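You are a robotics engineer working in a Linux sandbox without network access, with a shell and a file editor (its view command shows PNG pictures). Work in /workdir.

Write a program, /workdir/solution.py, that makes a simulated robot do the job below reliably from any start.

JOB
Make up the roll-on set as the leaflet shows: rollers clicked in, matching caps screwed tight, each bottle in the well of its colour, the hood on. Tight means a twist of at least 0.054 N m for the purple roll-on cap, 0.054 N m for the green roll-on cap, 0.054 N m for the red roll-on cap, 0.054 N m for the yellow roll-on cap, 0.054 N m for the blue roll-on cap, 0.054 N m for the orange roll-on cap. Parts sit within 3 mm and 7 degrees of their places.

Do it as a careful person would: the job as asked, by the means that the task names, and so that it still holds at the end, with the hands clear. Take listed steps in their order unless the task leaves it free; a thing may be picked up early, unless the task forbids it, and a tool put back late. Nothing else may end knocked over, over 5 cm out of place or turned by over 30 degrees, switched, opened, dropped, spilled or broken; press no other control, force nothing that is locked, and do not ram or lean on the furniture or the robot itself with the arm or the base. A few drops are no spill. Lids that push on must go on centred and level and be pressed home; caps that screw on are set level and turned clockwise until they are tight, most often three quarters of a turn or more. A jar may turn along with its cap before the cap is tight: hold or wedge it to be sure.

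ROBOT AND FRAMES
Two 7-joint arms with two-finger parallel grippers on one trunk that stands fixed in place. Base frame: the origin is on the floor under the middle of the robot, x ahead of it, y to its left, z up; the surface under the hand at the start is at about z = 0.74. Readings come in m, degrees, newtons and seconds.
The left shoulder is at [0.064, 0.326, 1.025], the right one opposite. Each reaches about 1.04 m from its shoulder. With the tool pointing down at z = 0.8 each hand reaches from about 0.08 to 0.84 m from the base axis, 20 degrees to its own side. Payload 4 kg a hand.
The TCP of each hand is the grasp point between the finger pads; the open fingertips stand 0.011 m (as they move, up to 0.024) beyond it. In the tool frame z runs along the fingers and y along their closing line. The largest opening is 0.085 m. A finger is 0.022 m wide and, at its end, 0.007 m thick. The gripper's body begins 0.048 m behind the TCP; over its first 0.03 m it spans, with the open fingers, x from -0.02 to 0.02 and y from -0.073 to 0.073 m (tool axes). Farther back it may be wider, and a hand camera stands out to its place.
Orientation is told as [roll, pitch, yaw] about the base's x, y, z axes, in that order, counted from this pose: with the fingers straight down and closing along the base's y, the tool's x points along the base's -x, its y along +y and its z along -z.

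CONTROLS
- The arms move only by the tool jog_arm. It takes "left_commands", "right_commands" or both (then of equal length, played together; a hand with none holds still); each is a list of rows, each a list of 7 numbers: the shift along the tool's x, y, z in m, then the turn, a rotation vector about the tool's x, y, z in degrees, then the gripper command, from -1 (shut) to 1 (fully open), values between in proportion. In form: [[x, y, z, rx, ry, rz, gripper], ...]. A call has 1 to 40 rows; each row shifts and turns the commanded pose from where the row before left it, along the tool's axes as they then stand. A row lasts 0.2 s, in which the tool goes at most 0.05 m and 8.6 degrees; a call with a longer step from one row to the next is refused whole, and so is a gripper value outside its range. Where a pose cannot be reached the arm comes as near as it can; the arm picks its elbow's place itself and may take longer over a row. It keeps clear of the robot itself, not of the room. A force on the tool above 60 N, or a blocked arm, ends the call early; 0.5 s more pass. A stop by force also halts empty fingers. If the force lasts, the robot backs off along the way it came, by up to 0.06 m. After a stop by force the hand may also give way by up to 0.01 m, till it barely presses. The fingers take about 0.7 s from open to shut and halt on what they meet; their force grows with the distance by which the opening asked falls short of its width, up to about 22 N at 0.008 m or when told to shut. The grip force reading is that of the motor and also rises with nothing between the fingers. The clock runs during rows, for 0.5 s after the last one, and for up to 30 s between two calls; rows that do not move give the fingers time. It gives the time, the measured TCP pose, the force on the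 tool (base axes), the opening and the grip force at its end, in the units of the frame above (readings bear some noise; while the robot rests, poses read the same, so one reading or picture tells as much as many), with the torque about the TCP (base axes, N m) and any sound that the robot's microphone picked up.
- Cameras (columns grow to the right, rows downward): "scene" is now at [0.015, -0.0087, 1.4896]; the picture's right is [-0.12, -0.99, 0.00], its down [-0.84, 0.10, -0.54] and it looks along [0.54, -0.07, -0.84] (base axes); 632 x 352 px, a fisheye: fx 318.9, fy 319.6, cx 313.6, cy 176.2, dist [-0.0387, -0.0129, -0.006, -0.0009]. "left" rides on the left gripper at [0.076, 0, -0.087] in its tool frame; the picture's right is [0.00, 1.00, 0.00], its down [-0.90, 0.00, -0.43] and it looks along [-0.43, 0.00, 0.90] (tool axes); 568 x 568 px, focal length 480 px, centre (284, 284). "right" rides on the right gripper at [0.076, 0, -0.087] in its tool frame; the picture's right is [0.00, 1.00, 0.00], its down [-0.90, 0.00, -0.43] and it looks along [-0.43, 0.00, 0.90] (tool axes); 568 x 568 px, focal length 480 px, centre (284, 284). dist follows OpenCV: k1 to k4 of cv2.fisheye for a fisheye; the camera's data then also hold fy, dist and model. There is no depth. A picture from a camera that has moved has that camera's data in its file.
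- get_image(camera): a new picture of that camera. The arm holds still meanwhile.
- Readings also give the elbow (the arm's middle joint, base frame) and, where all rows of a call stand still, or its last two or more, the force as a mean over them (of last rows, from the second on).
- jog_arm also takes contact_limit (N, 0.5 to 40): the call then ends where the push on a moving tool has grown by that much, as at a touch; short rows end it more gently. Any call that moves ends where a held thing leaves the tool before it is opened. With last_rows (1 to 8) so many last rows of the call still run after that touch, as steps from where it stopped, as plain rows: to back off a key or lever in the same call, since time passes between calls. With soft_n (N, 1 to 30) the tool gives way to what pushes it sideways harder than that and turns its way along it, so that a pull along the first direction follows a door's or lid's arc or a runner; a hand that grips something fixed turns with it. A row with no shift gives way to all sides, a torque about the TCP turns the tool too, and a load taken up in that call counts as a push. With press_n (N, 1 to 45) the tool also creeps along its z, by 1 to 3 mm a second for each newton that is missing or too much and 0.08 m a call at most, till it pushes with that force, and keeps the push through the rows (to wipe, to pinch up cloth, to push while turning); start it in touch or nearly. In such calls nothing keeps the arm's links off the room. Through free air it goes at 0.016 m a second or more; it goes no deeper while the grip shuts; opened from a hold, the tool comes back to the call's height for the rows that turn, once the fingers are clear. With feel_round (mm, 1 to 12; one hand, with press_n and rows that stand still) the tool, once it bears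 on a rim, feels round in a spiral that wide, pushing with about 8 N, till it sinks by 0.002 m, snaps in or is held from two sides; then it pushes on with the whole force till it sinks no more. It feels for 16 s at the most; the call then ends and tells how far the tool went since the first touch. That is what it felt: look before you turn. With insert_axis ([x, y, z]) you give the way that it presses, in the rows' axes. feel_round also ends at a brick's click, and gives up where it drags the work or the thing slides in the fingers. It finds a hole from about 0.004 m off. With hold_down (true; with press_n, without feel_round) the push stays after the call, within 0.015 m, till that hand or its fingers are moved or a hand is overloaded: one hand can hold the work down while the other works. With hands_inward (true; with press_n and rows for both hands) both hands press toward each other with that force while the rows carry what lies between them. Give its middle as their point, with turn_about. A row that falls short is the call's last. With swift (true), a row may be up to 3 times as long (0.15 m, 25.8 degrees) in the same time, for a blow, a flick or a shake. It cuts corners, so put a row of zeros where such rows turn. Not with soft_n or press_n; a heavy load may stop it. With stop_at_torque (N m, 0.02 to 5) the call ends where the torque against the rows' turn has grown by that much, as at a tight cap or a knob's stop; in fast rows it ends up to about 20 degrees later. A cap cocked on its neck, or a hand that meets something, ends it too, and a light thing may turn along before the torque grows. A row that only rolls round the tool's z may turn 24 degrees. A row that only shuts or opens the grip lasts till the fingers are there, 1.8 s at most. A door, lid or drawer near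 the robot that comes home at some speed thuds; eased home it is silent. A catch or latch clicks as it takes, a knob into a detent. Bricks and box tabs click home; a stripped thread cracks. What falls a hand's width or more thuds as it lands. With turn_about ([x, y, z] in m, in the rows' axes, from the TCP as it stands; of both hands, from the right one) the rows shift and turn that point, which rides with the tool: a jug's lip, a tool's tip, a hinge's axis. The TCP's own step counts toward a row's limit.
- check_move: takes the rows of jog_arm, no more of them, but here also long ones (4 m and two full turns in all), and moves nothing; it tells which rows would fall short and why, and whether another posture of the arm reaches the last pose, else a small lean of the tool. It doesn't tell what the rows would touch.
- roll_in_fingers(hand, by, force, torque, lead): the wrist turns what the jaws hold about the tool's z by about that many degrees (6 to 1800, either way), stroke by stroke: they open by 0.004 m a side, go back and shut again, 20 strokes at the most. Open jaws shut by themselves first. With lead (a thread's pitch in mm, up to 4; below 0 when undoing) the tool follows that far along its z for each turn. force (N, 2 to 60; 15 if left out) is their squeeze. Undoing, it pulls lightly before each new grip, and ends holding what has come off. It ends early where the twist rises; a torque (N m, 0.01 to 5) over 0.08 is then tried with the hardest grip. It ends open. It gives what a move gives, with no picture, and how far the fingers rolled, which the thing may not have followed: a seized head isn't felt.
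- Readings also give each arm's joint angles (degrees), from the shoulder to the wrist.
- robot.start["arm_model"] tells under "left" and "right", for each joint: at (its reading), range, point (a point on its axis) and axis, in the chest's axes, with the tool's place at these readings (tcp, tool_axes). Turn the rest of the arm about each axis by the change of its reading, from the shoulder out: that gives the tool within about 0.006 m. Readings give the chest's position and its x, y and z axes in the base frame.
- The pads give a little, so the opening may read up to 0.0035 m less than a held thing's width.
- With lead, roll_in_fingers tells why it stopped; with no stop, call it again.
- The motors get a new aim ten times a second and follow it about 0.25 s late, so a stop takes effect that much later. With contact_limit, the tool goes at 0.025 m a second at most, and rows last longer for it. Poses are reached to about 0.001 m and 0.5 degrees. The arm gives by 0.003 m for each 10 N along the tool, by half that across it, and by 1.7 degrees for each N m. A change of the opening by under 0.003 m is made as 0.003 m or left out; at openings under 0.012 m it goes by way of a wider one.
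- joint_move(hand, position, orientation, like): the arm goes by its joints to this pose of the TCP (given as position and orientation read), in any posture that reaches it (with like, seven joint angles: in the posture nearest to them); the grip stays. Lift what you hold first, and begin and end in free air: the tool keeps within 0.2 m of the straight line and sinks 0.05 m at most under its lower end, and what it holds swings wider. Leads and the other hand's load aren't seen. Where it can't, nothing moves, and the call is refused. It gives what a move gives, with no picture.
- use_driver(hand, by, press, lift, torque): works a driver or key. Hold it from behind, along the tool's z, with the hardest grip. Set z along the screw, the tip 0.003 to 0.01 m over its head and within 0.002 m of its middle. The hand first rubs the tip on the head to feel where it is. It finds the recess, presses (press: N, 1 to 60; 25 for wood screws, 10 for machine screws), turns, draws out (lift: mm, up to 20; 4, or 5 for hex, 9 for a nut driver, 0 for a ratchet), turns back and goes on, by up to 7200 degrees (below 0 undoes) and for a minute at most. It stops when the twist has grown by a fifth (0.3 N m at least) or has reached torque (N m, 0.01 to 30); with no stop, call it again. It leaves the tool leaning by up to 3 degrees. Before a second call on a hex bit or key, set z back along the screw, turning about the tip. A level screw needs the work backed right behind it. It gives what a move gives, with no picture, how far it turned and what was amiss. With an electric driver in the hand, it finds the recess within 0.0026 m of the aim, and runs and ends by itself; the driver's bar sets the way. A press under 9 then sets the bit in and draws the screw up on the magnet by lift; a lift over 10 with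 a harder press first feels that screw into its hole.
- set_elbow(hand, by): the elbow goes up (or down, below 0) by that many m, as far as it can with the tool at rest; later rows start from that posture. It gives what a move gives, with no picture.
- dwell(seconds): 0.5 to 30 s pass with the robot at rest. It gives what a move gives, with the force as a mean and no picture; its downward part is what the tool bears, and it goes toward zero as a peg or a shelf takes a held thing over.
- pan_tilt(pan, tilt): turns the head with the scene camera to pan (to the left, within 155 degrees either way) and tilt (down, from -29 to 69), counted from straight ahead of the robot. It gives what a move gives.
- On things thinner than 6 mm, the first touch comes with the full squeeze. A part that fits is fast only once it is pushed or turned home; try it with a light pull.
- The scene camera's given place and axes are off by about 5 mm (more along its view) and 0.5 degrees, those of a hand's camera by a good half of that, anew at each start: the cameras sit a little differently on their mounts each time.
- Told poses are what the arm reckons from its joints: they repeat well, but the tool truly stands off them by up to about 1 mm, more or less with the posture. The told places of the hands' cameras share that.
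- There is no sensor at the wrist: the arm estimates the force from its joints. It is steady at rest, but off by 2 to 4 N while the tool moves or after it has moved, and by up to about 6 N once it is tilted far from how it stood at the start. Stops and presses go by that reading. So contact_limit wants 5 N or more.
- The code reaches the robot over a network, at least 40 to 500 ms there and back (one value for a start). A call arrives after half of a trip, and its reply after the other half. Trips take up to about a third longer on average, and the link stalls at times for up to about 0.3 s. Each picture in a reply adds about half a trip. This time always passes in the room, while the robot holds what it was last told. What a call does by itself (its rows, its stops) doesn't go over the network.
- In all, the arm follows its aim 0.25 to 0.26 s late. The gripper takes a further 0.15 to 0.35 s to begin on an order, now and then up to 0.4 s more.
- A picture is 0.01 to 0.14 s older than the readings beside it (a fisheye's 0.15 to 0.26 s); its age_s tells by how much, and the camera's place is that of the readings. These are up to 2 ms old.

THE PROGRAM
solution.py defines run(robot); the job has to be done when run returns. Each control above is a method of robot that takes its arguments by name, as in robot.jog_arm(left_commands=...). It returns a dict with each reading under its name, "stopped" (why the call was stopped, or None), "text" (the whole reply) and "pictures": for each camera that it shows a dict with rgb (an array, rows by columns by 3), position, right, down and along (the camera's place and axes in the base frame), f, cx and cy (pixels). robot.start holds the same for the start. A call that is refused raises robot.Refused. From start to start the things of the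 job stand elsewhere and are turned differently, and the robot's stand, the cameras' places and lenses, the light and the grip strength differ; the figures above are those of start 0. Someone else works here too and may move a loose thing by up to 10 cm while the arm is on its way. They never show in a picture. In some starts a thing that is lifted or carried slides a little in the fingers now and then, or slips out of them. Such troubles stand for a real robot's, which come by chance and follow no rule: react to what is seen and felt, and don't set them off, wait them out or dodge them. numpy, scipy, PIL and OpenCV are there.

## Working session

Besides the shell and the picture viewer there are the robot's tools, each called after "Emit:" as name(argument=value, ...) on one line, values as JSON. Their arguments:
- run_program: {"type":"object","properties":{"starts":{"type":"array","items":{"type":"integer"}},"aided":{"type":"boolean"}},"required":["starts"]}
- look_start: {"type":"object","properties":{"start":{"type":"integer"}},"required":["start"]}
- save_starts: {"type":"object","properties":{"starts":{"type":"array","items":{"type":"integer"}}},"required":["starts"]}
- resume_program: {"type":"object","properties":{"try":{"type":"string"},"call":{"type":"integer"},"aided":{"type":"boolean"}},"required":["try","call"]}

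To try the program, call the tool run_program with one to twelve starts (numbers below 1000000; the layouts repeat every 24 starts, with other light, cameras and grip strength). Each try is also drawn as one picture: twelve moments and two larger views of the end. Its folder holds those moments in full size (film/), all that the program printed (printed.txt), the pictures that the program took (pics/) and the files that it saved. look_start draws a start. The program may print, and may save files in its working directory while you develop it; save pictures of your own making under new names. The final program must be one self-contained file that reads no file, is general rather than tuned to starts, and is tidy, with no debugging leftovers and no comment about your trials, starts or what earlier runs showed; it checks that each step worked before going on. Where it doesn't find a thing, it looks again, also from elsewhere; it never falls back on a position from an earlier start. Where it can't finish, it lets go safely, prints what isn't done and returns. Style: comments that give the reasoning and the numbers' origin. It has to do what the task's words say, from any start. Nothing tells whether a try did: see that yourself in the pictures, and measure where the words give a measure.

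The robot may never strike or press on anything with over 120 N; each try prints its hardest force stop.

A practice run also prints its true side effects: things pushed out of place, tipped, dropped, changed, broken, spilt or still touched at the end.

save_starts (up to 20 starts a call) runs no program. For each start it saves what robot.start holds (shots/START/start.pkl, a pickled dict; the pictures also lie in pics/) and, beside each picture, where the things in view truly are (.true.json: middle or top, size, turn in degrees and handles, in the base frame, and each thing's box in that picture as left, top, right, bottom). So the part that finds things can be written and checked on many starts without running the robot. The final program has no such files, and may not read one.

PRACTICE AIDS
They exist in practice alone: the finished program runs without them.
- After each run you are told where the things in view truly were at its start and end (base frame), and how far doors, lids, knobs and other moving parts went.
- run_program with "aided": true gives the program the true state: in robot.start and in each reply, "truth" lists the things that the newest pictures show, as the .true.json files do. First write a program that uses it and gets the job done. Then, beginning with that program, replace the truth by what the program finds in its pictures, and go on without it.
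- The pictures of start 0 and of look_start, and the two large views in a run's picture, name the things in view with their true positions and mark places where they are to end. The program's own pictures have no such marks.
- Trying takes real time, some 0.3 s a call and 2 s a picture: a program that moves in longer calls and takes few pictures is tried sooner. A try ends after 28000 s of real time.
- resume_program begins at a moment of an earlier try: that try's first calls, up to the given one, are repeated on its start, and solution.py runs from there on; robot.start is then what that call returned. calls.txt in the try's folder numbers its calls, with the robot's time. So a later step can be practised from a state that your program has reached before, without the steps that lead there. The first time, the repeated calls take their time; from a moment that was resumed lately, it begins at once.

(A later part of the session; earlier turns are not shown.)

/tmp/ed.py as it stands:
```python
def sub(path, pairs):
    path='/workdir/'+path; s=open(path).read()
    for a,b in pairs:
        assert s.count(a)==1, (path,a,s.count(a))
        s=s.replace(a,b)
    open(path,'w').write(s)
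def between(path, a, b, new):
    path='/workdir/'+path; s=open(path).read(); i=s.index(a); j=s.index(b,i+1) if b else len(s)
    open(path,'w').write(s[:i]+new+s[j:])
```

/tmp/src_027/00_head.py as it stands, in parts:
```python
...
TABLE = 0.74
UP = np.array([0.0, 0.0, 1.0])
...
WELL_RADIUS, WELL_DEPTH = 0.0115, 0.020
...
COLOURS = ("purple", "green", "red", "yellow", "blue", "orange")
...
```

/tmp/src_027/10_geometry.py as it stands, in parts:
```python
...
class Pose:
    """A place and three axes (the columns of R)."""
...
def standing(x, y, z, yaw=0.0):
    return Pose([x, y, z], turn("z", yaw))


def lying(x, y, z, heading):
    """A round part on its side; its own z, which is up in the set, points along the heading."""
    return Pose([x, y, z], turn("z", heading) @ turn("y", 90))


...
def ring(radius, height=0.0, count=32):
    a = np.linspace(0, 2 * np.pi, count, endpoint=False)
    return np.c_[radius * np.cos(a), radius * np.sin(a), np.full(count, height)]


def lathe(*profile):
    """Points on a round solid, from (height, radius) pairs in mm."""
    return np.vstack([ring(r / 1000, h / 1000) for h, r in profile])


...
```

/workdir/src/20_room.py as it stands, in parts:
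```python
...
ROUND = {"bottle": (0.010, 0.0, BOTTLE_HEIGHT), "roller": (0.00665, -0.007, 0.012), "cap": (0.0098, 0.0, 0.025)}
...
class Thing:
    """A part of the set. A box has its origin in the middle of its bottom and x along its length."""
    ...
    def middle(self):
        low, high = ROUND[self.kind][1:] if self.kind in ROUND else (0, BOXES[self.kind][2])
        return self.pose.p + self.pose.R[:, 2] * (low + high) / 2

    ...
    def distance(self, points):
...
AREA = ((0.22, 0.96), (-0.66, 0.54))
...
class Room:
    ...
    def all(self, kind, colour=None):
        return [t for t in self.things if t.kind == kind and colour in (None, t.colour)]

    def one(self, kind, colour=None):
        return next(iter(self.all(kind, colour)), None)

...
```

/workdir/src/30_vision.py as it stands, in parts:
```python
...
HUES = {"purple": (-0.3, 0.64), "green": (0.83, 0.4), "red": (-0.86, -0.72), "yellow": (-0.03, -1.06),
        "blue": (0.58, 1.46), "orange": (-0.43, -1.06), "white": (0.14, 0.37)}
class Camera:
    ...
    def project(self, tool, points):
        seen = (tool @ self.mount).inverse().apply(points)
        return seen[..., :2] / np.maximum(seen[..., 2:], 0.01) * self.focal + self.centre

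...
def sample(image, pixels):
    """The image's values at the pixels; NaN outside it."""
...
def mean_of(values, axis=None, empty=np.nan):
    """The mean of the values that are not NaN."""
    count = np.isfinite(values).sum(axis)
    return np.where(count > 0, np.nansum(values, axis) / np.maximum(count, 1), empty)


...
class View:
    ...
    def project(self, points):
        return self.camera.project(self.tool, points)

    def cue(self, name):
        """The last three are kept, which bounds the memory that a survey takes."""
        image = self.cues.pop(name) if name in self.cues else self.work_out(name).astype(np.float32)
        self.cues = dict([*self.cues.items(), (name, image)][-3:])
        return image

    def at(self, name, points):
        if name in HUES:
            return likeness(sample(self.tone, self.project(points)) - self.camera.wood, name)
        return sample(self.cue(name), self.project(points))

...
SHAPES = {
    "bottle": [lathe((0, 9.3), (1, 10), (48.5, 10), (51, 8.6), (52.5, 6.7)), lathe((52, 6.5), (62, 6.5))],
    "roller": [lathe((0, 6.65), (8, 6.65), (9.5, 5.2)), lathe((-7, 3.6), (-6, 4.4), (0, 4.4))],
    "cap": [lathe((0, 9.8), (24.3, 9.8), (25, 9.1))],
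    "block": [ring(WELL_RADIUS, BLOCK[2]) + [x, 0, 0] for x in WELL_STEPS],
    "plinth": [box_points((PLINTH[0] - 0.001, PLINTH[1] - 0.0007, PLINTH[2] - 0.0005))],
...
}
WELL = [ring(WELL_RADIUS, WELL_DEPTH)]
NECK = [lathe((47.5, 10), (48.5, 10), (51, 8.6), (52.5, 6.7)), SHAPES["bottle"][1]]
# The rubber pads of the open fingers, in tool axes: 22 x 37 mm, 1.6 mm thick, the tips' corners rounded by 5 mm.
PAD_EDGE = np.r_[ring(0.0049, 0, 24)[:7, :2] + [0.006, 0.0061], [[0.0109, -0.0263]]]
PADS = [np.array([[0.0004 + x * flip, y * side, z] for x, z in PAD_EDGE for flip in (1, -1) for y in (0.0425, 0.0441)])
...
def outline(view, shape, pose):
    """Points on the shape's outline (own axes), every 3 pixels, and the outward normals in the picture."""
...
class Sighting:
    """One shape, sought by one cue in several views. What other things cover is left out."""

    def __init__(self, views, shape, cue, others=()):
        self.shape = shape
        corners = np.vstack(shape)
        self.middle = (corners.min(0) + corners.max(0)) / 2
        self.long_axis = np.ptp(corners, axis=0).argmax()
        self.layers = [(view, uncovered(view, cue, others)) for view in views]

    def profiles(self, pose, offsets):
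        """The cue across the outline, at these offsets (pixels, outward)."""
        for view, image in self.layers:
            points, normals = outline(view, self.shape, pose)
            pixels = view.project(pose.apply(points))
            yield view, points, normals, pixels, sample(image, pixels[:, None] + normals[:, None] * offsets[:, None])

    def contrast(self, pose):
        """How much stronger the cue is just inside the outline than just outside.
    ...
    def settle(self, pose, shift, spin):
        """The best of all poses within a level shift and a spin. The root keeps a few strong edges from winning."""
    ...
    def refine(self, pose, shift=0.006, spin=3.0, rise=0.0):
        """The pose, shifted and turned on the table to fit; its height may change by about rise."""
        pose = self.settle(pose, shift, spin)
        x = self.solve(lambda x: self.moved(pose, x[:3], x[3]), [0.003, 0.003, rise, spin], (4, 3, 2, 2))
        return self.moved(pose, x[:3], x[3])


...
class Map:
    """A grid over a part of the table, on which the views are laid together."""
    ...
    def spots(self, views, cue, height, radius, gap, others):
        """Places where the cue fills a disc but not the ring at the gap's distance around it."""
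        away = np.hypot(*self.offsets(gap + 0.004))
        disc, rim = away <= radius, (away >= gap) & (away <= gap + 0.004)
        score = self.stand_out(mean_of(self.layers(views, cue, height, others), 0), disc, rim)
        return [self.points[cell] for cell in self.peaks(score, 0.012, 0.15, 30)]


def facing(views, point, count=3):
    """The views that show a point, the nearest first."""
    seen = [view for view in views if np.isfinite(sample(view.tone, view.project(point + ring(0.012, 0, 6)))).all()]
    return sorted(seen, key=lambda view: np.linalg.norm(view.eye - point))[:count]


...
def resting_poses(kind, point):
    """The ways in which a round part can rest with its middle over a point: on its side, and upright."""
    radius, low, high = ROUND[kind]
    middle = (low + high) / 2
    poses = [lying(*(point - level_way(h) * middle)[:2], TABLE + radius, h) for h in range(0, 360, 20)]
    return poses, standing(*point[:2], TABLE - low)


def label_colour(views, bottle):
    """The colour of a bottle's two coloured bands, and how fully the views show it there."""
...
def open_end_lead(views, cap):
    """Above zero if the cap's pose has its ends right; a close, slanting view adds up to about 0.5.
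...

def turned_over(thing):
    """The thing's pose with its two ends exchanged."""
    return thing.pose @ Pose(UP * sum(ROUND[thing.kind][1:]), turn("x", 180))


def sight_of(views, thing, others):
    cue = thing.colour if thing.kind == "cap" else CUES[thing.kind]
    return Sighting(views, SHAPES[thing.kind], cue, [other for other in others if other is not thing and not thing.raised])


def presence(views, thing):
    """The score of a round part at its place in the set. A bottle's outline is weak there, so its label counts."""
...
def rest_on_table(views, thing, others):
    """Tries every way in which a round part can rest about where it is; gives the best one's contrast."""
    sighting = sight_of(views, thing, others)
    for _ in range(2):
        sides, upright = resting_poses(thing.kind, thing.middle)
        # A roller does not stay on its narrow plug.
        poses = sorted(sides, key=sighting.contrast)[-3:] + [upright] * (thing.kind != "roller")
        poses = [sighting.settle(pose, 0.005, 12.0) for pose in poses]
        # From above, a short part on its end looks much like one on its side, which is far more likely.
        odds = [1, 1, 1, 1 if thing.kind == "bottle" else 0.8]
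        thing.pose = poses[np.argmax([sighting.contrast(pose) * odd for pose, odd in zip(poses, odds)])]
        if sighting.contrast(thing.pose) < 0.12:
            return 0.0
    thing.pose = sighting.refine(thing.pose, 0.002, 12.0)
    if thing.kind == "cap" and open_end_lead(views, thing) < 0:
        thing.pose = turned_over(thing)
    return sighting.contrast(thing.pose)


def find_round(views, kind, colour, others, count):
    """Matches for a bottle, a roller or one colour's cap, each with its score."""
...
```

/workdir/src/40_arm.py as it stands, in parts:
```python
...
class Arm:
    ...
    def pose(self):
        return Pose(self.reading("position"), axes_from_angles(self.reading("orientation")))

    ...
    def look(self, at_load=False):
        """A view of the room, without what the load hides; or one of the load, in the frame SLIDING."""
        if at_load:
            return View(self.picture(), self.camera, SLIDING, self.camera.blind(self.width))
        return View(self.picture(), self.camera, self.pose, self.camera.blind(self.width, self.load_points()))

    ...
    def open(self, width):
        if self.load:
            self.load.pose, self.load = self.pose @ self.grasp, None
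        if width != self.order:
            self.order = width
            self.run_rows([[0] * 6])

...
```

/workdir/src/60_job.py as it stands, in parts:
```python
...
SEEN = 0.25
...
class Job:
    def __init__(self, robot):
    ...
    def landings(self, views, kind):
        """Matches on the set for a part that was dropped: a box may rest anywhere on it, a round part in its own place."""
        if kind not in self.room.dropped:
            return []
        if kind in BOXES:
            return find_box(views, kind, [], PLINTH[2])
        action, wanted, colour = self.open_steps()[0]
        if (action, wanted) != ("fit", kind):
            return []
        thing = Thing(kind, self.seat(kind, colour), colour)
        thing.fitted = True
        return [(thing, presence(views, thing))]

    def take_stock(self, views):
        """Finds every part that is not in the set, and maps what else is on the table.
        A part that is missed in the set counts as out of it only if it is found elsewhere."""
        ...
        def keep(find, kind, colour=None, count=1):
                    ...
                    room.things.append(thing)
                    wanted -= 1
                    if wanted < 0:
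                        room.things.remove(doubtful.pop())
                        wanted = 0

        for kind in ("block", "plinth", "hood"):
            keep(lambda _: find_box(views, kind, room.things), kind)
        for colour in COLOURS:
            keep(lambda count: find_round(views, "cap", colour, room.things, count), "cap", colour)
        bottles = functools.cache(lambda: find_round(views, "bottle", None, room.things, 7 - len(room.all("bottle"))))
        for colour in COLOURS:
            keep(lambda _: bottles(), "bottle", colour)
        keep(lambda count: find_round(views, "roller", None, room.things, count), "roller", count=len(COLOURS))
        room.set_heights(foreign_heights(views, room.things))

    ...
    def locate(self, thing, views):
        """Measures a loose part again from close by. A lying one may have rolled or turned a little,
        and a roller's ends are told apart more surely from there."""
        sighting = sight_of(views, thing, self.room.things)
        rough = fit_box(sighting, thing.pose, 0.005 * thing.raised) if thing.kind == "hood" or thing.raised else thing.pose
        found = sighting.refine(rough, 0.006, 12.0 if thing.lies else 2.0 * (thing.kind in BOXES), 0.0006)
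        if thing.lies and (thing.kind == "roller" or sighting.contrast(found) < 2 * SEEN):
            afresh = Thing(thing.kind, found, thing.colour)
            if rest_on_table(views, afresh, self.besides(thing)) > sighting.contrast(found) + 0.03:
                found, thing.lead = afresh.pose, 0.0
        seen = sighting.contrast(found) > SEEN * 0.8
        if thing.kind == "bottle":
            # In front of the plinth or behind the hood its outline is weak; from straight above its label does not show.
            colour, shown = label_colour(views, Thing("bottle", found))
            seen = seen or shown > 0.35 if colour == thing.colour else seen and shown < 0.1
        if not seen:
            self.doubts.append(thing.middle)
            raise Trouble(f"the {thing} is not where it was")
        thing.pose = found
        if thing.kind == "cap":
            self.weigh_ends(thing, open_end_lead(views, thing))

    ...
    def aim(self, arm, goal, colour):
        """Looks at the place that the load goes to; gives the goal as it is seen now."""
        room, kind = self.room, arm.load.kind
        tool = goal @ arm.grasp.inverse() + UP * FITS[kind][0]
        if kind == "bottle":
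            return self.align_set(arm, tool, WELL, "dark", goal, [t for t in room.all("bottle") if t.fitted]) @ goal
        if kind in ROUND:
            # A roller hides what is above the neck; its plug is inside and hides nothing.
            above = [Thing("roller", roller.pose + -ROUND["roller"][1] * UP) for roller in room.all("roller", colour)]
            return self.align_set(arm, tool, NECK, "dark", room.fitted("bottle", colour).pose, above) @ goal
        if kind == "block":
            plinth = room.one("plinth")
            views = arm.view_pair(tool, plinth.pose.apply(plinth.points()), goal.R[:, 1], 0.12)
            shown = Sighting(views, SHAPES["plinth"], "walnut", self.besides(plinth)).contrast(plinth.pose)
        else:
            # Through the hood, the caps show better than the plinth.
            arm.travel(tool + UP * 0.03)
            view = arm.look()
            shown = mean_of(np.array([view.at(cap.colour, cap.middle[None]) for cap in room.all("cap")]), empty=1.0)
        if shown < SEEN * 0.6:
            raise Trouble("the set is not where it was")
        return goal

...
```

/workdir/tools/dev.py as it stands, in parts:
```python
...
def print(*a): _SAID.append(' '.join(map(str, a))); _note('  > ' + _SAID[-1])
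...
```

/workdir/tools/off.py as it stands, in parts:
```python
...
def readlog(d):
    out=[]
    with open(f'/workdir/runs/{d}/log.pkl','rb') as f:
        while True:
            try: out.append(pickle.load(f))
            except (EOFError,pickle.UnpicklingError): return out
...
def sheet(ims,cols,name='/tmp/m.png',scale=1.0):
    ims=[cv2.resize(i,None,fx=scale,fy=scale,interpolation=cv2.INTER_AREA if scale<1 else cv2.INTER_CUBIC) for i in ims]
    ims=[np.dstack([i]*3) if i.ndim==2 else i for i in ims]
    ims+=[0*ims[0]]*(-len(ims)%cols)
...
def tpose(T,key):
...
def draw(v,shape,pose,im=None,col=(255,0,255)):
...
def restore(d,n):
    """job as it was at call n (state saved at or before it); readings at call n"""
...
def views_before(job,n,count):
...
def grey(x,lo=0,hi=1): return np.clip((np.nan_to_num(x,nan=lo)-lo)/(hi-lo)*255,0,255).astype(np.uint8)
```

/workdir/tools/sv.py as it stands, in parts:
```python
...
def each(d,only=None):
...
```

View /tmp/m.png

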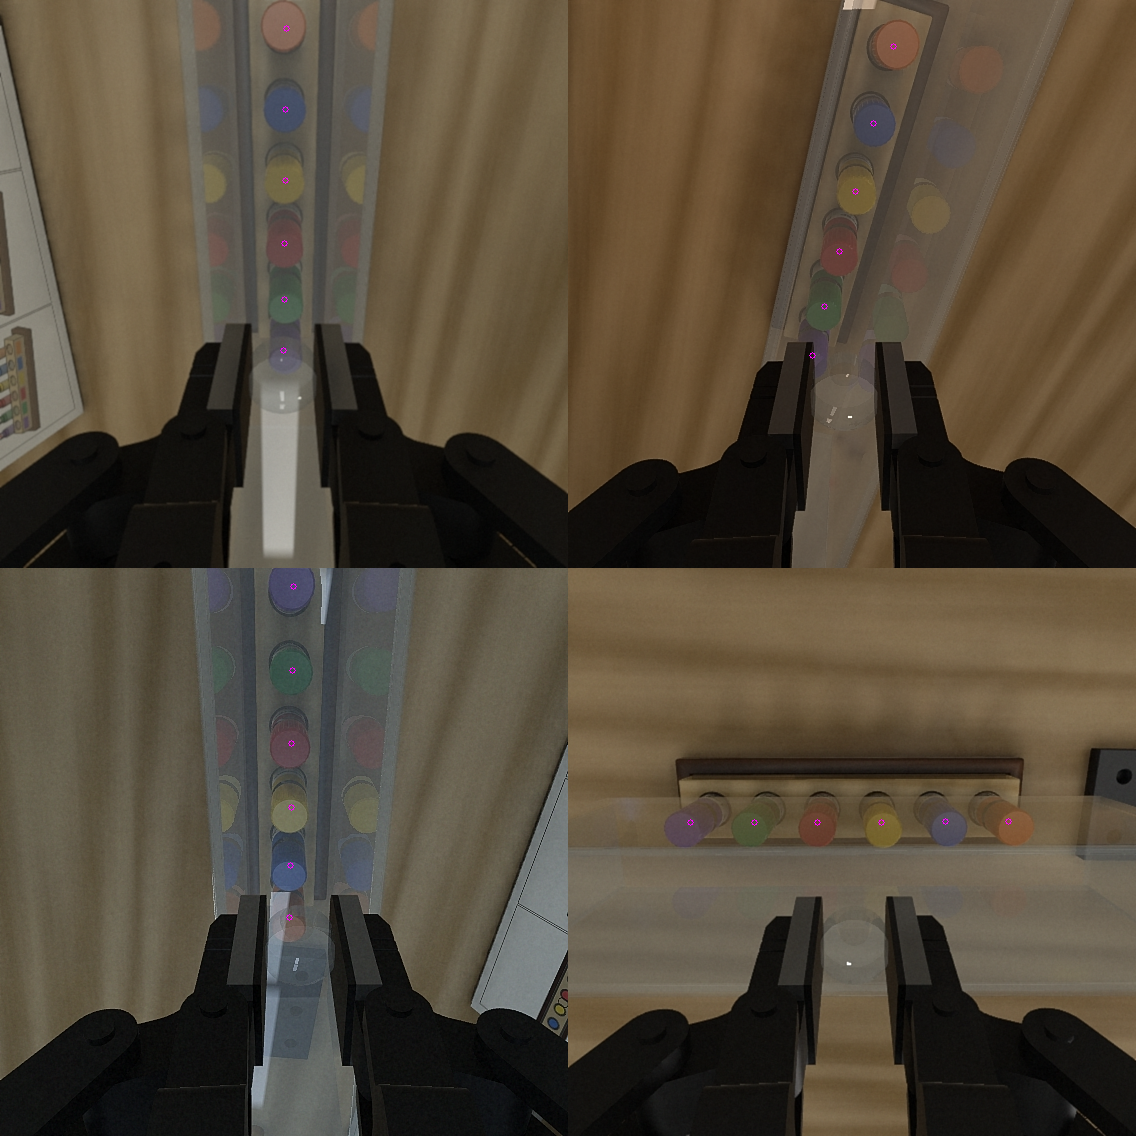

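```bash
cd /workdir; grep -n -A28 "INDUCED DROP \[783" runs/028_start22/notes.txt | cut -c1-420 | sed 's/[a-z]* cap([^)]*), //g'; sed -n '/call 11[0-9][0-9]/,+0p' runs/028_start22/notes.txt; grep -n -B22 -A3 "!! \[1271" runs/028_start22/notes.txt | cut -c1-260| sed 's/[a-z]* cap([^)]*), //g'
```

```text
123:  INDUCED DROP [783] roller at [601.  15. 855.]
124-     [784 jog_arm]  ['heard: thud'] z=0.8674 F=[-1.0, -1.8, -0.3] 
125-  !! [785] the roller slipped out of the fingers
126-  > the roller slipped out of the fingers; looking again
127-survey   (call 792, t=1496, real 1171, cpu 137)
128-  missed []
129-  lead -0.14
130-  lead -0.09
131-  lead -0.01
132-  lead 0.00
133-  lead 0.00
134-  lead 0.53
135-  lead -0.12
136-  lead 0.00
137-  landings [('red roller', array([ 0.7, -0. ,  0.8]), 0.0)]
138-  stock hood(0.790,-0.004), roller(0.567,-0.076L), roller(0.734,-0.030L), roller(0.765,-0.230L), roller(0.600,0.016L)
139-fit roller red  (call 866, t=1623, real 1267, cpu 160)
140-  plan roller (0.600,0.016) left (0, -3, 0) cost 1.0
141-  !! [876] the roller is not where it was
142-  > the roller is not where it was; looking again
143-survey   (call 881, t=1684, real 1297, cpu 163)
144-  missed []
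145-  lead 0.10
146-  lead -0.04
147-  lead 0.11
148-  lead 0.06
149-  lead 0.00
150-  lead 0.00
151-  lead -0.07
fit roller red  (call 1130, t=2189, real 1638, cpu 237)
survey   (call 1141, t=2234, real 1661, cpu 239)
190-  lead -0.08
191-  lead 0.01
192-  lead 0.00
193-  lead 0.00
194-  landings [('red roller', array([ 0.7, -0. ,  0.8]), -0.03)]
195-  stock hood(0.790,-0.003), roller(0.566,-0.076L), roller(0.734,-0.030L), roller(0.765,-0.230L), rolle
196-fit roller red  (call 1215, t=2366, real 1758, cpu 262)
197-  plan roller (0.601,0.016) right (0, -3, 0) cost 3.4
198-  locate [1221] roller contrast 0.22 err [-4.1 -0.9 -2.3] tilt 0
199-fit roller red  (call 1221, t=2397, real 1773, cpu 264)
200-  plan roller (0.597,0.015) right (0, -3, 0) cost 3.4
201-  locate [1226] roller contrast 0.23 err [ 1.   2.1 -2.3] tilt 0
202-fit roller red  (call 1226, t=2409, real 1781, cpu 267)
203-  plan roller (0.602,0.018) right (0, -3, 0) cost 3.4
204-  locate [1231] roller contrast 0.21 err [ 2.   0.7 -2. ] tilt 0
205-  table [1239] -0.2 (vision 0.4)
206-  align [1250] moved [ 0.7 -1.1 -0.2] yaw 0.00 contrast 0.61 err [ 0.6 -0.3 -0.2] tilt 0
207-  down [1257] 1.3
208-  lowered [1257] [0.6 0.7 1.3]
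209-press roller red  (call 1259, t=2466, real 1820, cpu 270)
210-     [1267 jog_arm] stopped in row 19 (right hand): the force on the tool changed by as much as was asked; the  z=0.8423 F=[-1.4, -2.0, 0.7] 
211-     [1269 jog_arm] stopped in row 24 (right hand): the force on the tool changed by as much as was asked; the  z=0.8415 F=[-1.8, -2.0, 1.3] 
212:  !! [1271] the red roller did not snap in
213-  > the red roller did not snap in; looking again
214-survey   (call 1279, t=2507, real 1845, cpu 270)
215-  missed []
```

```bash
cd /workdir; grep -A200 "INDUCED DROP \[379" runs/028_start29/notes.txt | grep -E "stock|!!|plan|locate|^fit" | cut -c1-420 | sed 's/[a-z]* cap([^)]*), //g'; grep -B10 -A12 "!! \[553" runs/028_start17/notes.txt | cut -c1-420 | sed 's/[a-z]* cap([^)]*), //g'
```

```text
  !! [381] the roller slipped out of the fingers
  stock hood(0.736,-0.020), roller(0.655,-0.341L), roller(0.685,-0.305L), roller(0.697,-0.195L), roller(0.543,-0.037L), roller(0.556,0.020L)
fit roller green  (call 463, t=792, real 687, cpu 99)
  plan roller (0.655,-0.341) right (0, 0, 0) cost 1.2
  locate [469] roller contrast 0.56 err [-0.   0.3  1.3] tilt 90
fit roller red  (call 508, t=887, real 742, cpu 101)
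  plan roller (0.685,-0.305) right (0, -3, 0) cost 0.2
  locate [518] roller contrast 0.53 err [-0.3  0.1  1.1] tilt 90
fit roller yellow  (call 556, t=964, real 792, cpu 103)
  plan roller (0.543,-0.037) right (0, -3, 0) cost 0.2
  locate [565] roller contrast 0.52 err [ 0.5 -0.1  0.9] tilt 90
  !! [581] the roller slipped out of the fingers
  stock hood(0.736,-0.020), roller(0.697,-0.195L), roller(0.648,0.199L), roller(0.557,0.020L)
fit roller yellow  (call 659, t=1136, real 920, cpu 131)
  plan roller (0.557,0.020) left (0, -3, 0) cost 0.9
  locate [669] roller contrast 0.27 err [ 2.8 -2.2 -2.3] tilt 0
fit roller yellow  (call 669, t=1186, real 944, cpu 133)
  plan roller (0.559,0.018) left (0, 0, 0) cost 0.4
  locate [674] roller contrast 0.26 err [ 0.9 -2.5 -1.8] tilt 0
fit roller yellow  (call 674, t=1208, real 956, cpu 134)
  plan roller (0.557,0.018) left (0, -3, 0) cost 2.4
  locate [680] roller contrast 0.24 err [-0.4 -2.4 -2.3] tilt 0
fit roller yellow  (call 680, t=1216, real 963, cpu 136)
  plan roller (0.556,0.018) left (0, 0, 0) cost 1.7
  locate [686] roller contrast 0.23 err [ 0.4 -2.7 -2.3] tilt 0
fit roller yellow  (call 686, t=1224, real 970, cpu 138)
  plan roller (0.556,0.017) left (0, 0, 0) cost 0.5
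  locate [692] roller contrast 0.25 err [ 3.4 -0.1 -1.8] tilt 0
fit roller yellow  (call 692, t=1243, real 981, cpu 140)
  plan roller (0.559,0.020) left (0, 0, 0) cost 0.4
  locate [697] roller contrast 0.27 err [ 2.9 -1.  -1.2] tilt 0
fit roller yellow  (call 697, t=1250, real 988, cpu 142)
  plan roller (0.559,0.019) left (0, 0, 0) cost 0.6
  locate [702] roller contrast 0.28 err [ 2.6 -1.6 -2.3] tilt 0
fit roller yellow  (call 702, t=1256, real 994, cpu 144)
  plan roller (0.559,0.018) left (0, 0, 0) cost 0.4
  locate [707] roller contrast 0.25 err [ 0.9 -2.7 -2.3] tilt 0
fit roller yellow  (call 707, t=1278, real 1008, cpu 146)
  plan roller (0.557,0.017) left (0, 0, -5) cost 3.2
  !! [713] the roller is not where it was
  stock hood(0.736,-0.020), roller(0.697,-0.195L), roller(0.648,0.199L), roller(0.646,0.464L)
fit roller yellow  (call 791, t=1410, real 1109, cpu 173)
  plan roller (0.646,0.464) left (0, -7, 0) cost 3.1
  !! [800] the roller is not where it was
  stock hood(0.736,-0.020), roller(0.648,0.199L), roller(0.697,-0.195L), roller(0.557,0.021L)
fit roller yellow  (call 879, t=1585, real 1221, cpu 197)
  plan roller (0.557,0.021) right (0, -7, 0) cost 1.6
  !! [885] the roller is not where it was
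  stock hood(0.736,-0.020), roller(0.648,0.199L), roller(0.697,-0.195L), roller(0.557,0.021L)
fit bottle orange  (call 506, t=1041, real 806, cpu 101)
  plan orange bottle (0.682,0.024) right (30, 10, 0) cost 0.6
  locate [513] orange bottle contrast 0.55 err [-0.3 -0.1 -0. ] tilt 0
  align [529] moved [-0.2 -0.1 -0. ] yaw -0.00 contrast 0.56 err [0.4 0.2 0. ] yaw 0.1 tilt 0
  down [534] -0.1
  lowered [534] [ 0.1  0.2 -0.1]
fit roller purple  (call 536, t=1098, real 844, cpu 103)
  plan roller (0.405,-0.324) right (0, -3, 0) cost 0.1
  locate [543] roller contrast 0.50 err [-0.3 -0.6  0.7] tilt 90
  table [551] 0.0 (vision 0.0)
  !! [553] the fingers did not get the roller
  > the fingers did not get the roller; looking again
survey   (call 558, t=1142, real 867, cpu 103)
  missed []
  lead -0.04
  lead 0.00
  lead 0.07
  lead 0.08
  lead 0.46
  lead 0.55
  lead -0.16
  stock hood(0.795,-0.131), roller(0.397,-0.413L), roller(0.528,-0.074L), roller(0.588,-0.383L), roller(0.758,-0.281L), roller(0.526,-0.316L), roller(0.745,-0.377L)
fit roller purple  (call 634, t=1292, real 974, cpu 128)
```

```bash
cd /workdir; cat > /tmp/r1.py <<'EOF'
exec(open('/workdir/tools/sv.py').read())
def both(views,thing,others):
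    sg=sight_of(views,thing,others); sides,up=resting_poses('roller',thing.middle)
    L=max([sg.settle(p,0.005,12.0) for p in sorted(sides,key=sg.contrast)[-3:]],key=sg.contrast); U=sg.settle(up,0.005,12.0)
    return sg.contrast(L),sg.contrast(U),sg.contrast(sg.refine(L,0.002,12.0)),sg.contrast(sg.refine(U,0.002,12.0))
for d,only in (('028_start22',[0,792,881]),('028_start29',None),('028_start21',[0]),('028_start23',[0]),('028_start26',[0]),('028_start17',[0])):
    for n,job,V,T in each(d,only):
        out=[]
        for t in T:
            if 'insert' in t['name'] and t['centre'][2]<0.76:
                th=Thing('roller',lying(*t['centre'],0)); th.pose=th.pose+(t['centre']-th.middle)
                out.append('%s%.2f/%.2f'%('UP ' if t['tilt']<45 else '',*both(facing(V,th.middle,4),th,[])[2:]))
        print(d,n,' '.join(out))
EOF
OMP_NUM_THREADS=1 python /tmp/r1.py
cat > /tmp/r2.py <<'EOF'
exec(open('/tmp/r1.py').read().split('for d,only')[0])
for d in ('028_start22','028_start29','028_start23','027_start19'):
    job=restore(d,100); out=[]
    txt=open(f'/workdir/runs/{d}/notes.txt').read()
    for n in [int(x) for x in re.findall(r'locate \[(\d+)\] roller',txt)+re.findall(r'\[(\d+)\] the roller is not where',txt)]:
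        V=views_before(job,n,2); c=[t for t in V[1].truth if 'insert' in t['name'] and t['centre'][2]<0.76]
        if not c: continue
        t=min(c,key=lambda t:np.linalg.norm(V[1].project(np.array([t['centre']]))[0]-[284,250]))
        th=Thing('roller',lying(*t['centre'],0)); th.pose=th.pose+(t['centre']-th.middle)
        out.append('%s%.2f/%.2f'%('UP ' if t['tilt']<45 else '',*both(V,th,[])[2:]))
    print(d,' '.join(out))
EOF
OMP_NUM_THREADS=1 python /tmp/r2.py
```

```text
028_start22 0 0.69/0.55 0.66/0.58 0.64/0.52 0.66/0.54 0.72/0.59 0.70/0.56
028_start22 792 0.72/0.54 UP 0.32/0.47 0.67/0.58 0.65/0.52
028_start22 881 0.71/0.38 0.65/0.45 UP 0.35/0.59 0.67/0.55
028_start29 0 0.68/0.56 0.74/0.54 0.73/0.61 0.68/0.56 0.73/0.61 0.73/0.54
028_start29 390 0.66/0.58 0.67/0.51 UP 0.36/0.41 0.67/0.54 0.72/0.61
028_start29 585 UP 0.34/0.56 0.68/0.53 0.70/0.54
028_start29 718 UP 0.34/0.61 0.70/0.57 0.65/0.55
028_start29 804 UP 0.39/0.43 0.68/0.59 0.68/0.61
028_start21 0 0.79/0.54 0.82/0.53 0.79/0.63 0.84/0.66 0.77/0.61 0.80/0.69
028_start23 0 0.71/0.62 0.62/0.51 0.65/0.51 0.61/0.49 0.60/0.39 0.56/0.43
028_start26 0 0.81/0.67 0.76/0.47 0.79/0.56 0.75/0.60 0.75/0.55 0.77/0.46
028_start17 0 0.66/0.52 0.68/0.54 0.61/0.52 0.62/0.50 0.60/0.48 0.65/0.51
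028_start22 0.51/0.57 0.58/0.20 0.46/0.51 UP 0.12/0.23 UP 0.19/0.43 UP 0.25/0.45 UP 0.14/0.27 UP 0.13/0.27 0.00/0.00 UP 0.13/0.25
028_start29 0.59/0.35 0.55/0.58 0.56/0.51 0.53/0.51 0.51/0.49 UP 0.24/0.61 UP 0.24/0.59 UP 0.22/0.46 UP 0.17/0.37 UP 0.29/0.66 UP 0.28/0.70 UP 0.27/0.67 UP 0.24/0.56 UP 0.21/0.49 0.00/0.00 UP 0.16/0.30
028_start23 0.40/0.49 0.47/0.46 0.51/0.50 0.46/0.51 0.48/0.12 0.49/0.47 0.58/0.40 0.49/0.50
027_start19 0.60/0.52 0.53/0.55 0.53/0.49 0.54/0.49 0.66/0.42 0.52/0.40 0.50/0.54 0.64/0.51 0.50/0.46
```

```bash
cd /workdir; cat > /tmp/r3.py <<'EOF'
exec(open('/workdir/tools/sv.py').read())
ims=[]
for d,ns in (('028_start22',(876,966,1136,1221)),('028_start29',(669,686))):
    job=restore(d,100)
    for n in ns:
        V=views_before(job,n,2); t=[t for t in V[1].truth if 'insert' in t['name'] and t['centre'][2]<0.76 and t['tilt']<45][0]
        th=Thing('roller',standing(*t['centre'][:2],TABLE+0.007)); sg=sight_of(V,th,[]); p=sg.refine(th.pose,0.004,0.0,0.0006)
        print(d,n,round(sg.contrast(th.pose),2),round(sg.contrast(p),2),1000*(p.p-th.pose.p))
        for v in V:
            u=np.clip(v.project(th.middle[None])[0].astype(int),50,517); cut=lambda im:im[u[1]-50:u[1]+50,u[0]-50:u[0]+50]
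            ims+=[cut(draw(v,SHAPES['roller'],p)),cut(np.dstack([grey(v.cue('white'))]*3))]
sheet(ims,8,scale=1.6)
EOF
OMP_NUM_THREADS=1 python /tmp/r3.py
```

```text
028_start22 876 0.26 0.28 [-0.5247 -0.0838 -0.572 ]
028_start22 966 0.26 0.27 [-0.4764 -0.0165 -0.5486]
028_start22 1136 0.22 0.25 [-0.1621 -0.4631 -0.0244]
028_start22 1221 0.19 0.24 [-0.1076 -0.6872 -0.0276]
028_start29 669 0.54 0.62 [ 0.6898  0.2185 -0.1961]
028_start29 686 0.38 0.36 [ 0.6671  0.3065 -0.0901]
```

View /tmp/m.png

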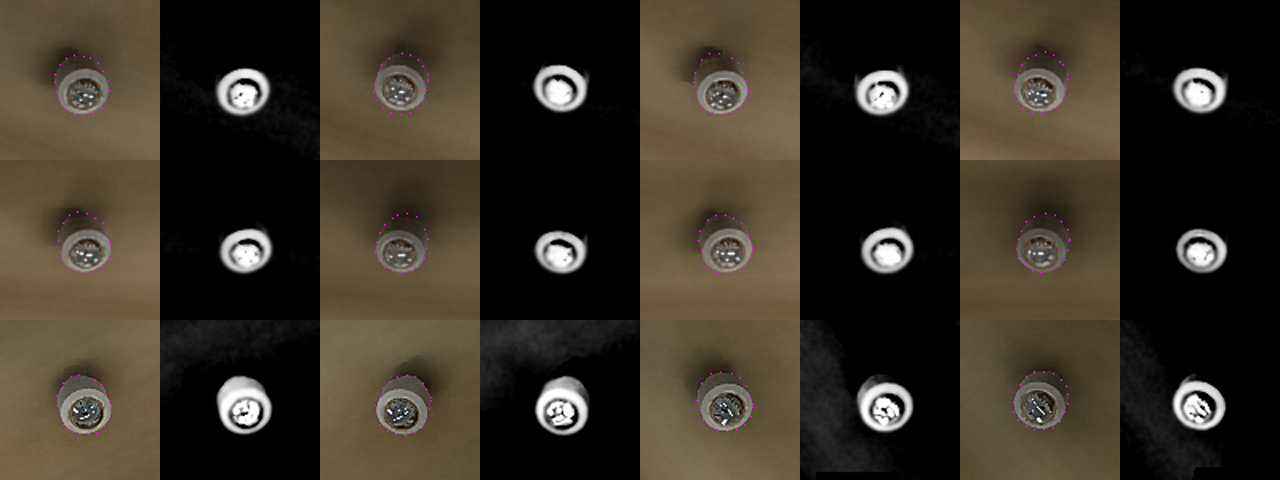

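```bash
cd /workdir; python - <<'EOF'
exec(open('/tmp/ed.py').read())
sub('src/30_vision.py',[('''WELL = [ring(WELL_RADIUS, WELL_DEPTH)]
''','''WELL = [ring(WELL_RADIUS, WELL_DEPTH)]
# An upright roller's side is mostly too shaded to look white.
ROLLER_TOP = [lathe((7.5, 6.65), (8, 6.65))]
'''),
('''        for view, image in self.layers:
            points, normals = outline(view, self.shape, pose)
''','''        shape = ROLLER_TOP if self.shape is SHAPES["roller"] and pose.R[2, 2] > 0.5 else self.shape
        for view, image in self.layers:
            points, normals = outline(view, shape, pose)
''')])
EOF
OMP_NUM_THREADS=1 python /tmp/r1.py &  OMP_NUM_THREADS=1 python /tmp/r2.py > /tmp/r2.txt; wait; cat /tmp/r2.txt; sed -i 's/^sheet.*//' /tmp/r3.py; python /tmp/r3.py
```

```text
028_start22 0 0.69/0.41 0.66/0.50 0.64/0.39 0.66/0.37 0.72/0.45 0.70/0.48
028_start22 792 0.72/0.39 UP 0.32/0.58 0.67/0.42 0.65/0.43
028_start22 881 0.71/0.50 0.65/0.39 UP 0.35/0.61 0.67/0.46
028_start29 0 0.68/0.39 0.74/0.40 0.73/0.42 0.68/0.45 0.73/0.31 0.73/0.46
028_start29 390 0.66/0.44 0.67/0.40 UP 0.36/0.66 0.67/0.38 0.72/0.41
028_start29 585 UP 0.34/0.60 0.68/0.37 0.70/0.33
028_start29 718 UP 0.34/0.60 0.70/0.43 0.65/0.41
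028_start29 804 UP 0.39/0.64 0.68/0.41 0.68/0.44
028_start21 0 0.79/0.39 0.82/0.39 0.79/0.48 0.84/0.53 0.77/0.48 0.80/0.53
028_start23 0 0.71/0.46 0.62/0.43 0.65/0.22 0.61/0.37 0.60/0.40 0.56/0.42
028_start26 0 0.81/0.44 0.76/0.41 0.79/0.36 0.75/0.43 0.75/0.40 0.77/0.35
028_start17 0 0.66/0.31 0.68/0.38 0.61/0.36 0.62/0.28 0.60/0.36 0.65/0.31
028_start22 0.51/0.33 0.58/0.50 0.46/0.32 UP 0.12/0.64 UP 0.19/0.62 UP 0.25/0.61 UP 0.14/0.65 UP 0.13/0.70 0.00/0.00 UP 0.13/0.67
028_start29 0.59/0.13 0.55/0.35 0.56/0.32 0.53/0.38 0.51/0.32 UP 0.24/0.63 UP 0.24/0.63 UP 0.22/0.68 UP 0.17/0.72 UP 0.29/0.60 UP 0.28/0.58 UP 0.27/0.59 UP 0.24/0.64 UP 0.21/0.63 0.00/0.00 UP 0.16/0.73
028_start23 0.40/0.31 0.47/0.28 0.51/0.19 0.46/0.32 0.48/0.40 0.49/0.30 0.58/0.31 0.49/0.31
027_start19 0.60/0.33 0.53/0.21 0.53/0.31 0.54/0.32 0.66/0.50 0.52/0.32 0.50/0.34 0.64/0.50 0.50/0.37
028_start22 876 0.68 0.68 [-0.1267 -0.0711 -0.8536]
028_start22 966 0.7 0.71 [-0.4736  0.0074 -0.7488]
028_start22 1136 0.61 0.68 [-0.1897 -0.4451 -0.1971]
028_start22 1221 0.54 0.64 [-0.1098 -0.6597 -0.2141]
028_start29 669 0.56 0.63 [ 0.6072  0.2792 -0.5894]
028_start29 686 0.64 0.73 [ 0.6757  0.4163 -0.277 ]
```

```bash
cd /workdir; python - <<'EOF'
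exec(open('/tmp/ed.py').read())
sub('src/30_vision.py',[('''# An upright roller's side is mostly too shaded to look white.
ROLLER_TOP = [lathe((7.5, 6.65), (8, 6.65))]
''','''# An upright roller's side is mostly too shaded to look white: its top rim alone is sought.
UPRIGHT_SHAPES = {"roller": [lathe((7.5, 6.65), (8, 6.65))]}
'''),
('''        shape = ROLLER_TOP if self.shape is SHAPES["roller"] and pose.R[2, 2] > 0.5 else self.shape
''','''        shape = self.upright if pose.R[2, 2] > 0.5 else self.shape
'''),
('''    def __init__(self, views, shape, cue, others=()):
        self.shape = shape
''','''    def __init__(self, views, shape, cue, others=(), upright=None):
        self.shape, self.upright = shape, upright or shape
'''),
('''    return Sighting(views, SHAPES[thing.kind], cue, [other for other in others if other is not thing and not thing.raised])
''','''    others = [other for other in others if other is not thing and not thing.raised]
    return Sighting(views, SHAPES[thing.kind], cue, others, UPRIGHT_SHAPES.get(thing.kind))
'''),
('''    """Tries every way in which a round part can rest about where it is; gives the best one's contrast."""
    sighting = sight_of(views, thing, others)
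    for _ in range(2):
        sides, upright = resting_poses(thing.kind, thing.middle)
        # A roller does not stay on its narrow plug.
        poses = sorted(sides, key=sighting.contrast)[-3:] + [upright] * (thing.kind != "roller")
        poses = [sighting.settle(pose, 0.005, 12.0) for pose in poses]
        # From above, a short part on its end looks much like one on its side, which is far more likely.
        odds = [1, 1, 1, 1 if thing.kind == "bottle" else 0.8]
        thing.pose = poses[np.argmax([sighting.contrast(pose) * odd for pose, odd in zip(poses, odds)])]
        if sighting.contrast(thing.pose) < 0.12:
            return 0.0
    thing.pose = sighting.refine(thing.pose, 0.002, 12.0)
    if thing.kind == "cap" and open_end_lead(views, thing) < 0:
        thing.pose = turned_over(thing)
    return sighting.contrast(thing.pose)
''','''    """Tries every way in which a round part can rest about where it is; gives the best one's score."""
    sighting = sight_of(views, thing, others)

    def score(pose):
        # From above, a short part on its end looks much like one on its side, which is far more likely.
        return sighting.contrast(pose) * (0.8 if thing.kind != "bottle" and abs(pose.R[2, 2]) > 0.5 else 1)

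    for _ in range(2):
        sides, upright = resting_poses(thing.kind, thing.middle)
        poses = sorted(sides, key=sighting.contrast)[-3:] + [upright]
        thing.pose = max((sighting.settle(pose, 0.005, 12.0) for pose in poses), key=score)
        if score(thing.pose) < 0.12:
            return 0.0
    thing.pose = sighting.refine(thing.pose, 0.002, 12.0)
    if thing.kind == "cap" and open_end_lead(views, thing) < 0:
        thing.pose = turned_over(thing)
    return score(thing.pose)
'''),
('''def turned_over(thing):''','''def hue_match(view, things):
    """How fully the differences between the things' hues show at their places; the hood's veil leaves about half."""
    seen = sample(view.tone, view.project(np.array([thing.middle for thing in things])))[:, 1:]
    hues = np.where(np.isfinite(seen), [HUES[thing.colour] for thing in things], np.nan)
    hues -= mean_of(hues, 0)
    return np.nansum(seen * hues) / (np.nansum(hues ** 2) + 0.01)


def turned_over(thing):''')])
sub('src/60_job.py',[('''        if thing.lies and (thing.kind == "roller" or sighting.contrast(found) < 2 * SEEN):
''','''        plain = sighting.contrast(found) > 2 * SEEN and thing.kind != "roller" if thing.lies else thing.kind not in ("roller", "cap")
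        if not plain:
'''),
('''            view = arm.look()
            shown = mean_of(np.array([view.at(cap.colour, cap.middle[None]) for cap in room.all("cap")]), empty=1.0)
''','''            shown = hue_match(arm.look(), room.all("cap"))
'''),
('''        thing.fitted = True
        return [(thing, presence(views, thing))]
''','''        thing.fitted = True
        # An empty place scores up to 0.36, a filled one 0.59 or more.
        score = presence(views, thing)
        return [(thing, score)] if score > 2 * SEEN else []
''')])
EOF
cat > /tmp/h2.py <<'EOF'
exec(open('/workdir/tools/off.py').read())
for d,n in (('028_start17',1781),('028_start21',2083),('028_start23',2043),('028_start23',1911),('028_start26',2509)):
    job=restore(d,min(n,len(readlog(d))-1)); v=view(job,min(n,len(job.L)-1)); caps=job.room.all('cap'); out=[]
    ax=job.room.one('plinth').pose.R
    for s in ([0,0,0],[0.005,0,0],[0,0.005,0],[0.0175,0,0],[0.035,0,0],[-0.035,0,0],[0.07,0,0],[0.105,0,0],[-0.105,0,0],[0,0.02,0],[0,-0.02,0],[0,0.04,0],[0,-0.04,0]):
        out.append(round(float(hue_match(v,[Thing('cap',c.pose+ax@s,c.colour) for c in caps])),2))
    print(d,out)
EOF
OMP_NUM_THREADS=1 python /tmp/h2.py; grep -A60 "INDUCED DROP \[436" runs/028_start26/notes.txt | grep -E "stock|!!|plan|locate|^fit|^survey" | cut -c1-420 | sed 's/[a-z]* cap([^)]*), //g; s/roller([^)]*),*//g' | head -20; grep -h "stock" runs/028_*/notes.txt | grep -o "[a-z]* cap([^)L]*)" | sort | uniq -c; grep -h "stock" runs/028_*/notes.txt | grep -o "[a-z]* bottle([^)]*L)" | sort | uniq -c
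```

```text
028_start17 [0.3, 0.28, 0.29, 0.02, -0.15, -0.14, -0.14, 0.18, 0.07, 0.0, 0.0, 0.19, 0.19]
028_start21 [0.34, 0.32, 0.33, 0.02, -0.18, -0.22, -0.14, 0.2, 0.22, 0.0, 0.0, 0.02, 0.15]
028_start23 [0.3, 0.31, 0.29, 0.03, -0.16, -0.13, -0.04, 0.04, 0.12, 0.0, -0.0, 0.18, 0.0]
028_start23 [0.33, 0.34, 0.28, 0.02, -0.14, -0.15, -0.06, 0.15, 0.1, -0.0, 0.0, 0.01, 0.16]
028_start26 [0.33, 0.32, 0.29, 0.0, -0.15, -0.13, -0.06, 0.12, 0.06, -0.0, 0.0, 0.01, 0.08]
  !! [438] the green bottle slipped out of the fingers
survey   (call 442, t=815, real 672, cpu 98)
  stock hood(0.765,-0.054), red bottle(0.578,0.257), yellow bottle(0.674,0.309), blue bottle(0.582,0.367), orange bottle(0.611,0.190),      roller(0.593,-0.
fit bottle green  (call 517, t=942, real 768, cpu 126)
  !! [517] the green bottle is nowhere to be seen
survey   (call 520, t=980, real 783, cpu 126)
  stock hood(0.765,-0.054), red bottle(0.578,0.257), yellow bottle(0.674,0.309), blue bottle(0.582,0.368), orange bottle(0.611,0.190),      roller(0.541,-0.
fit bottle green  (call 592, t=1100, real 878, cpu 156)
  !! [592] the green bottle is nowhere to be seen
survey   (call 595, t=1138, real 893, cpu 156)
  stock hood(0.765,-0.054), green bottle(0.731,0.057L), red bottle(0.578,0.257), yellow bottle(0.674,0.309), blue bottle(0.582,0.368), orange bottle(0.611,0.191),     roller(0.59
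fit bottle green  (call 669, t=1265, real 992, cpu 186)
  plan ASIDE (0.36,-0.44) hood (0.765,-0.054) right (150, 10, 0) cost 2.4
  locate [675] hood contrast 1.16 err [-0.4 -0.3 -9. ] yaw 0.4 tilt 0
fit bottle green  (call 693, t=1339, real 1036, cpu 196)
  plan green bottle (0.731,0.057) left (0, -7, -5) cost 14.0
  locate [704] green bottle contrast 0.46 err [ 0.6 -0.5  0.1] tilt 90
fit bottle red  (call 731, t=1419, real 1093, cpu 207)
  plan red bottle (0.578,0.257) left (0, 0, 0) cost 0.4
      1 green cap(0.603,-0.046)
      1 orange cap(0.604,-0.220)
      1 purple cap(0.761,-0.189)
      1 green bottle(0.731,0.057L)
```

```bash
cd /workdir; sed -i "s/the hood's veil leaves about half/the hood's veil leaves a third/" src/30_vision.py; cat > /tmp/g1.py <<'EOF'
exec(open('/workdir/tools/sv.py').read())
ims=[]
for n,job,V,T in each('028_start26',[442,520,595]):
    t=[t for t in T if 'green tea' in t['name']][0]; print(n,t['centre'],t['yaw'],t['tilt'])
    job.room.things.append(Thing('hood',tpose(T,'display hood'))); others=job.room.things
    print([(str(x),np.round(x.middle,3),x.lies,round(float(s),2)) for x,s in find_round(V,'bottle',None,others,6) if np.linalg.norm(x.middle-t['centre'])<0.06])
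    grid=Map(AREA,0.002); small=[o for o in others if o.kind in ROUND]
    sp=grid.spots(V,'solid',TABLE+0.01,0.0075,0.0372,small); sp=[s for s in sp if all(o.distance((s+UP*(TABLE+0.01))[None])[0]>0.002 for o in others)]
    print([(i,np.round(s[:2],3)) for i,s in enumerate(sp) if np.linalg.norm(s[:2]-t['centre'][:2])<0.05],len(sp))
    th=Thing('bottle',Pose(t['centre'])); near=facing(V,th.pose.p,4); th.pose=th.pose+(t['centre']-th.middle); print(rest_on_table(near,th,others),th.middle,th.lies,label_colour(facing(V,th.middle,9),th))
    for v in near:
        u=np.clip(v.project(np.array([t['centre']]))[0].astype(int),90,477); ims.append(draw(v,SHAPES['bottle'],th.pose)[u[1]-90:u[1]+90,u[0]-90:u[0]+90])
sheet(ims,4,scale=1.4)
EOF
OMP_NUM_THREADS=1 python /tmp/g1.py
```

```text
442 [0.73, 0.058, 0.75] 148.0 90
[]
[(17, array([0.726, 0.054]))] 28
0.40122617507193237 [0.7307 0.0568 0.75  ] True ('green', np.float64(0.9024358543081834))
520 [0.73, 0.058, 0.75] 148.0 90
[]
[(18, array([0.724, 0.056]))] 29
0.39062090055397825 [0.7304 0.0568 0.75  ] True ('green', np.float64(0.9007522220635797))
595 [0.73, 0.058, 0.75] 148.0 90
[]
[(14, array([0.728, 0.054]))] 29
0.49242594169017817 [0.7307 0.057  0.75  ] True ('green', np.float64(0.8902044865597549))
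```

View /tmp/m.png

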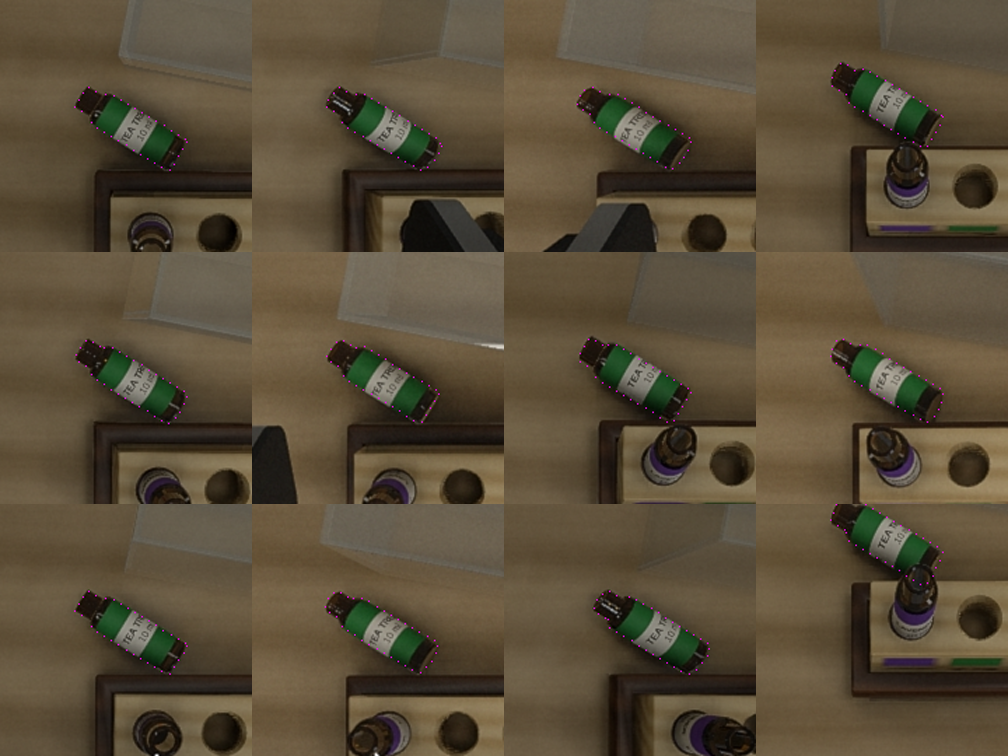

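```bash
cd /workdir; python - <<'EOF'
exec(open('/tmp/ed.py').read())
sub('src/60_job.py',[('''        for colour in COLOURS:
            keep(lambda count: find_round(views, "cap", colour, room.things, count), "cap", colour)
        bottles = functools.cache(lambda: find_round(views, "bottle", None, room.things, 7 - len(room.all("bottle"))))
''','''        # After each failure, more of the less likely spots are tried.
        more = round(4 * self.shake)
        for colour in COLOURS:
            keep(lambda count: find_round(views, "cap", colour, room.things, count + more), "cap", colour)
        bottles = functools.cache(lambda: find_round(views, "bottle", None, room.things, 7 - len(room.all("bottle")) + more))
'''),('''find_round(views, "roller", None, room.things, count), "roller"''','''find_round(views, "roller", None, room.things, count + more), "roller"''')])
EOF
cat /tmp/b4n.py; ls /tmp/sv; df -h /tmp /workdir | tail -2; du -sh /workdir/runs
```

```text
exec(open('/workdir/tools/sv.py').read())
if __name__=='__main__':
  for d in sys.argv[1:]:
    for n,job,V,T in each(d):
        t0=time.process_time()
        if job.room.fitted('plinth'): job.find_set(V)
        job.take_stock(V)
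        bad=[(str(t),round(float(error(t,T)),1),np.round(t.middle[:2],3).tolist()) for t in job.room.things if error(t,T)>3 or error(t,T)<0 and not t.fitted]
        print(d,n,len(job.room.things),'%.0fs'%(time.process_time()-t0),bad,flush=True)
022_start1.pkl
022_start11.pkl
022_start2.pkl
022_start3.pkl
022_start4.pkl
022_start6.pkl
022_start8.pkl
022_start9.pkl
023_start0.pkl
023_start1.pkl
023_start6.pkl
023_start8.pkl
024_start24.pkl
024_start48.pkl
025_start24.pkl
025_start48.pkl
026_start1.pkl
026_start12.pkl
026_start13.pkl
026_start14.pkl
026_start15.pkl
026_start16.pkl
027_start17.pkl
028_start17.pkl
028_start21.pkl
028_start22.pkl
028_start23.pkl
028_start26.pkl
028_start29.pkl
/dev/vda        252G   20G   62G  25% /
/dev/vda        252G   20G   62G  25% /
16G	/workdir/runs
```

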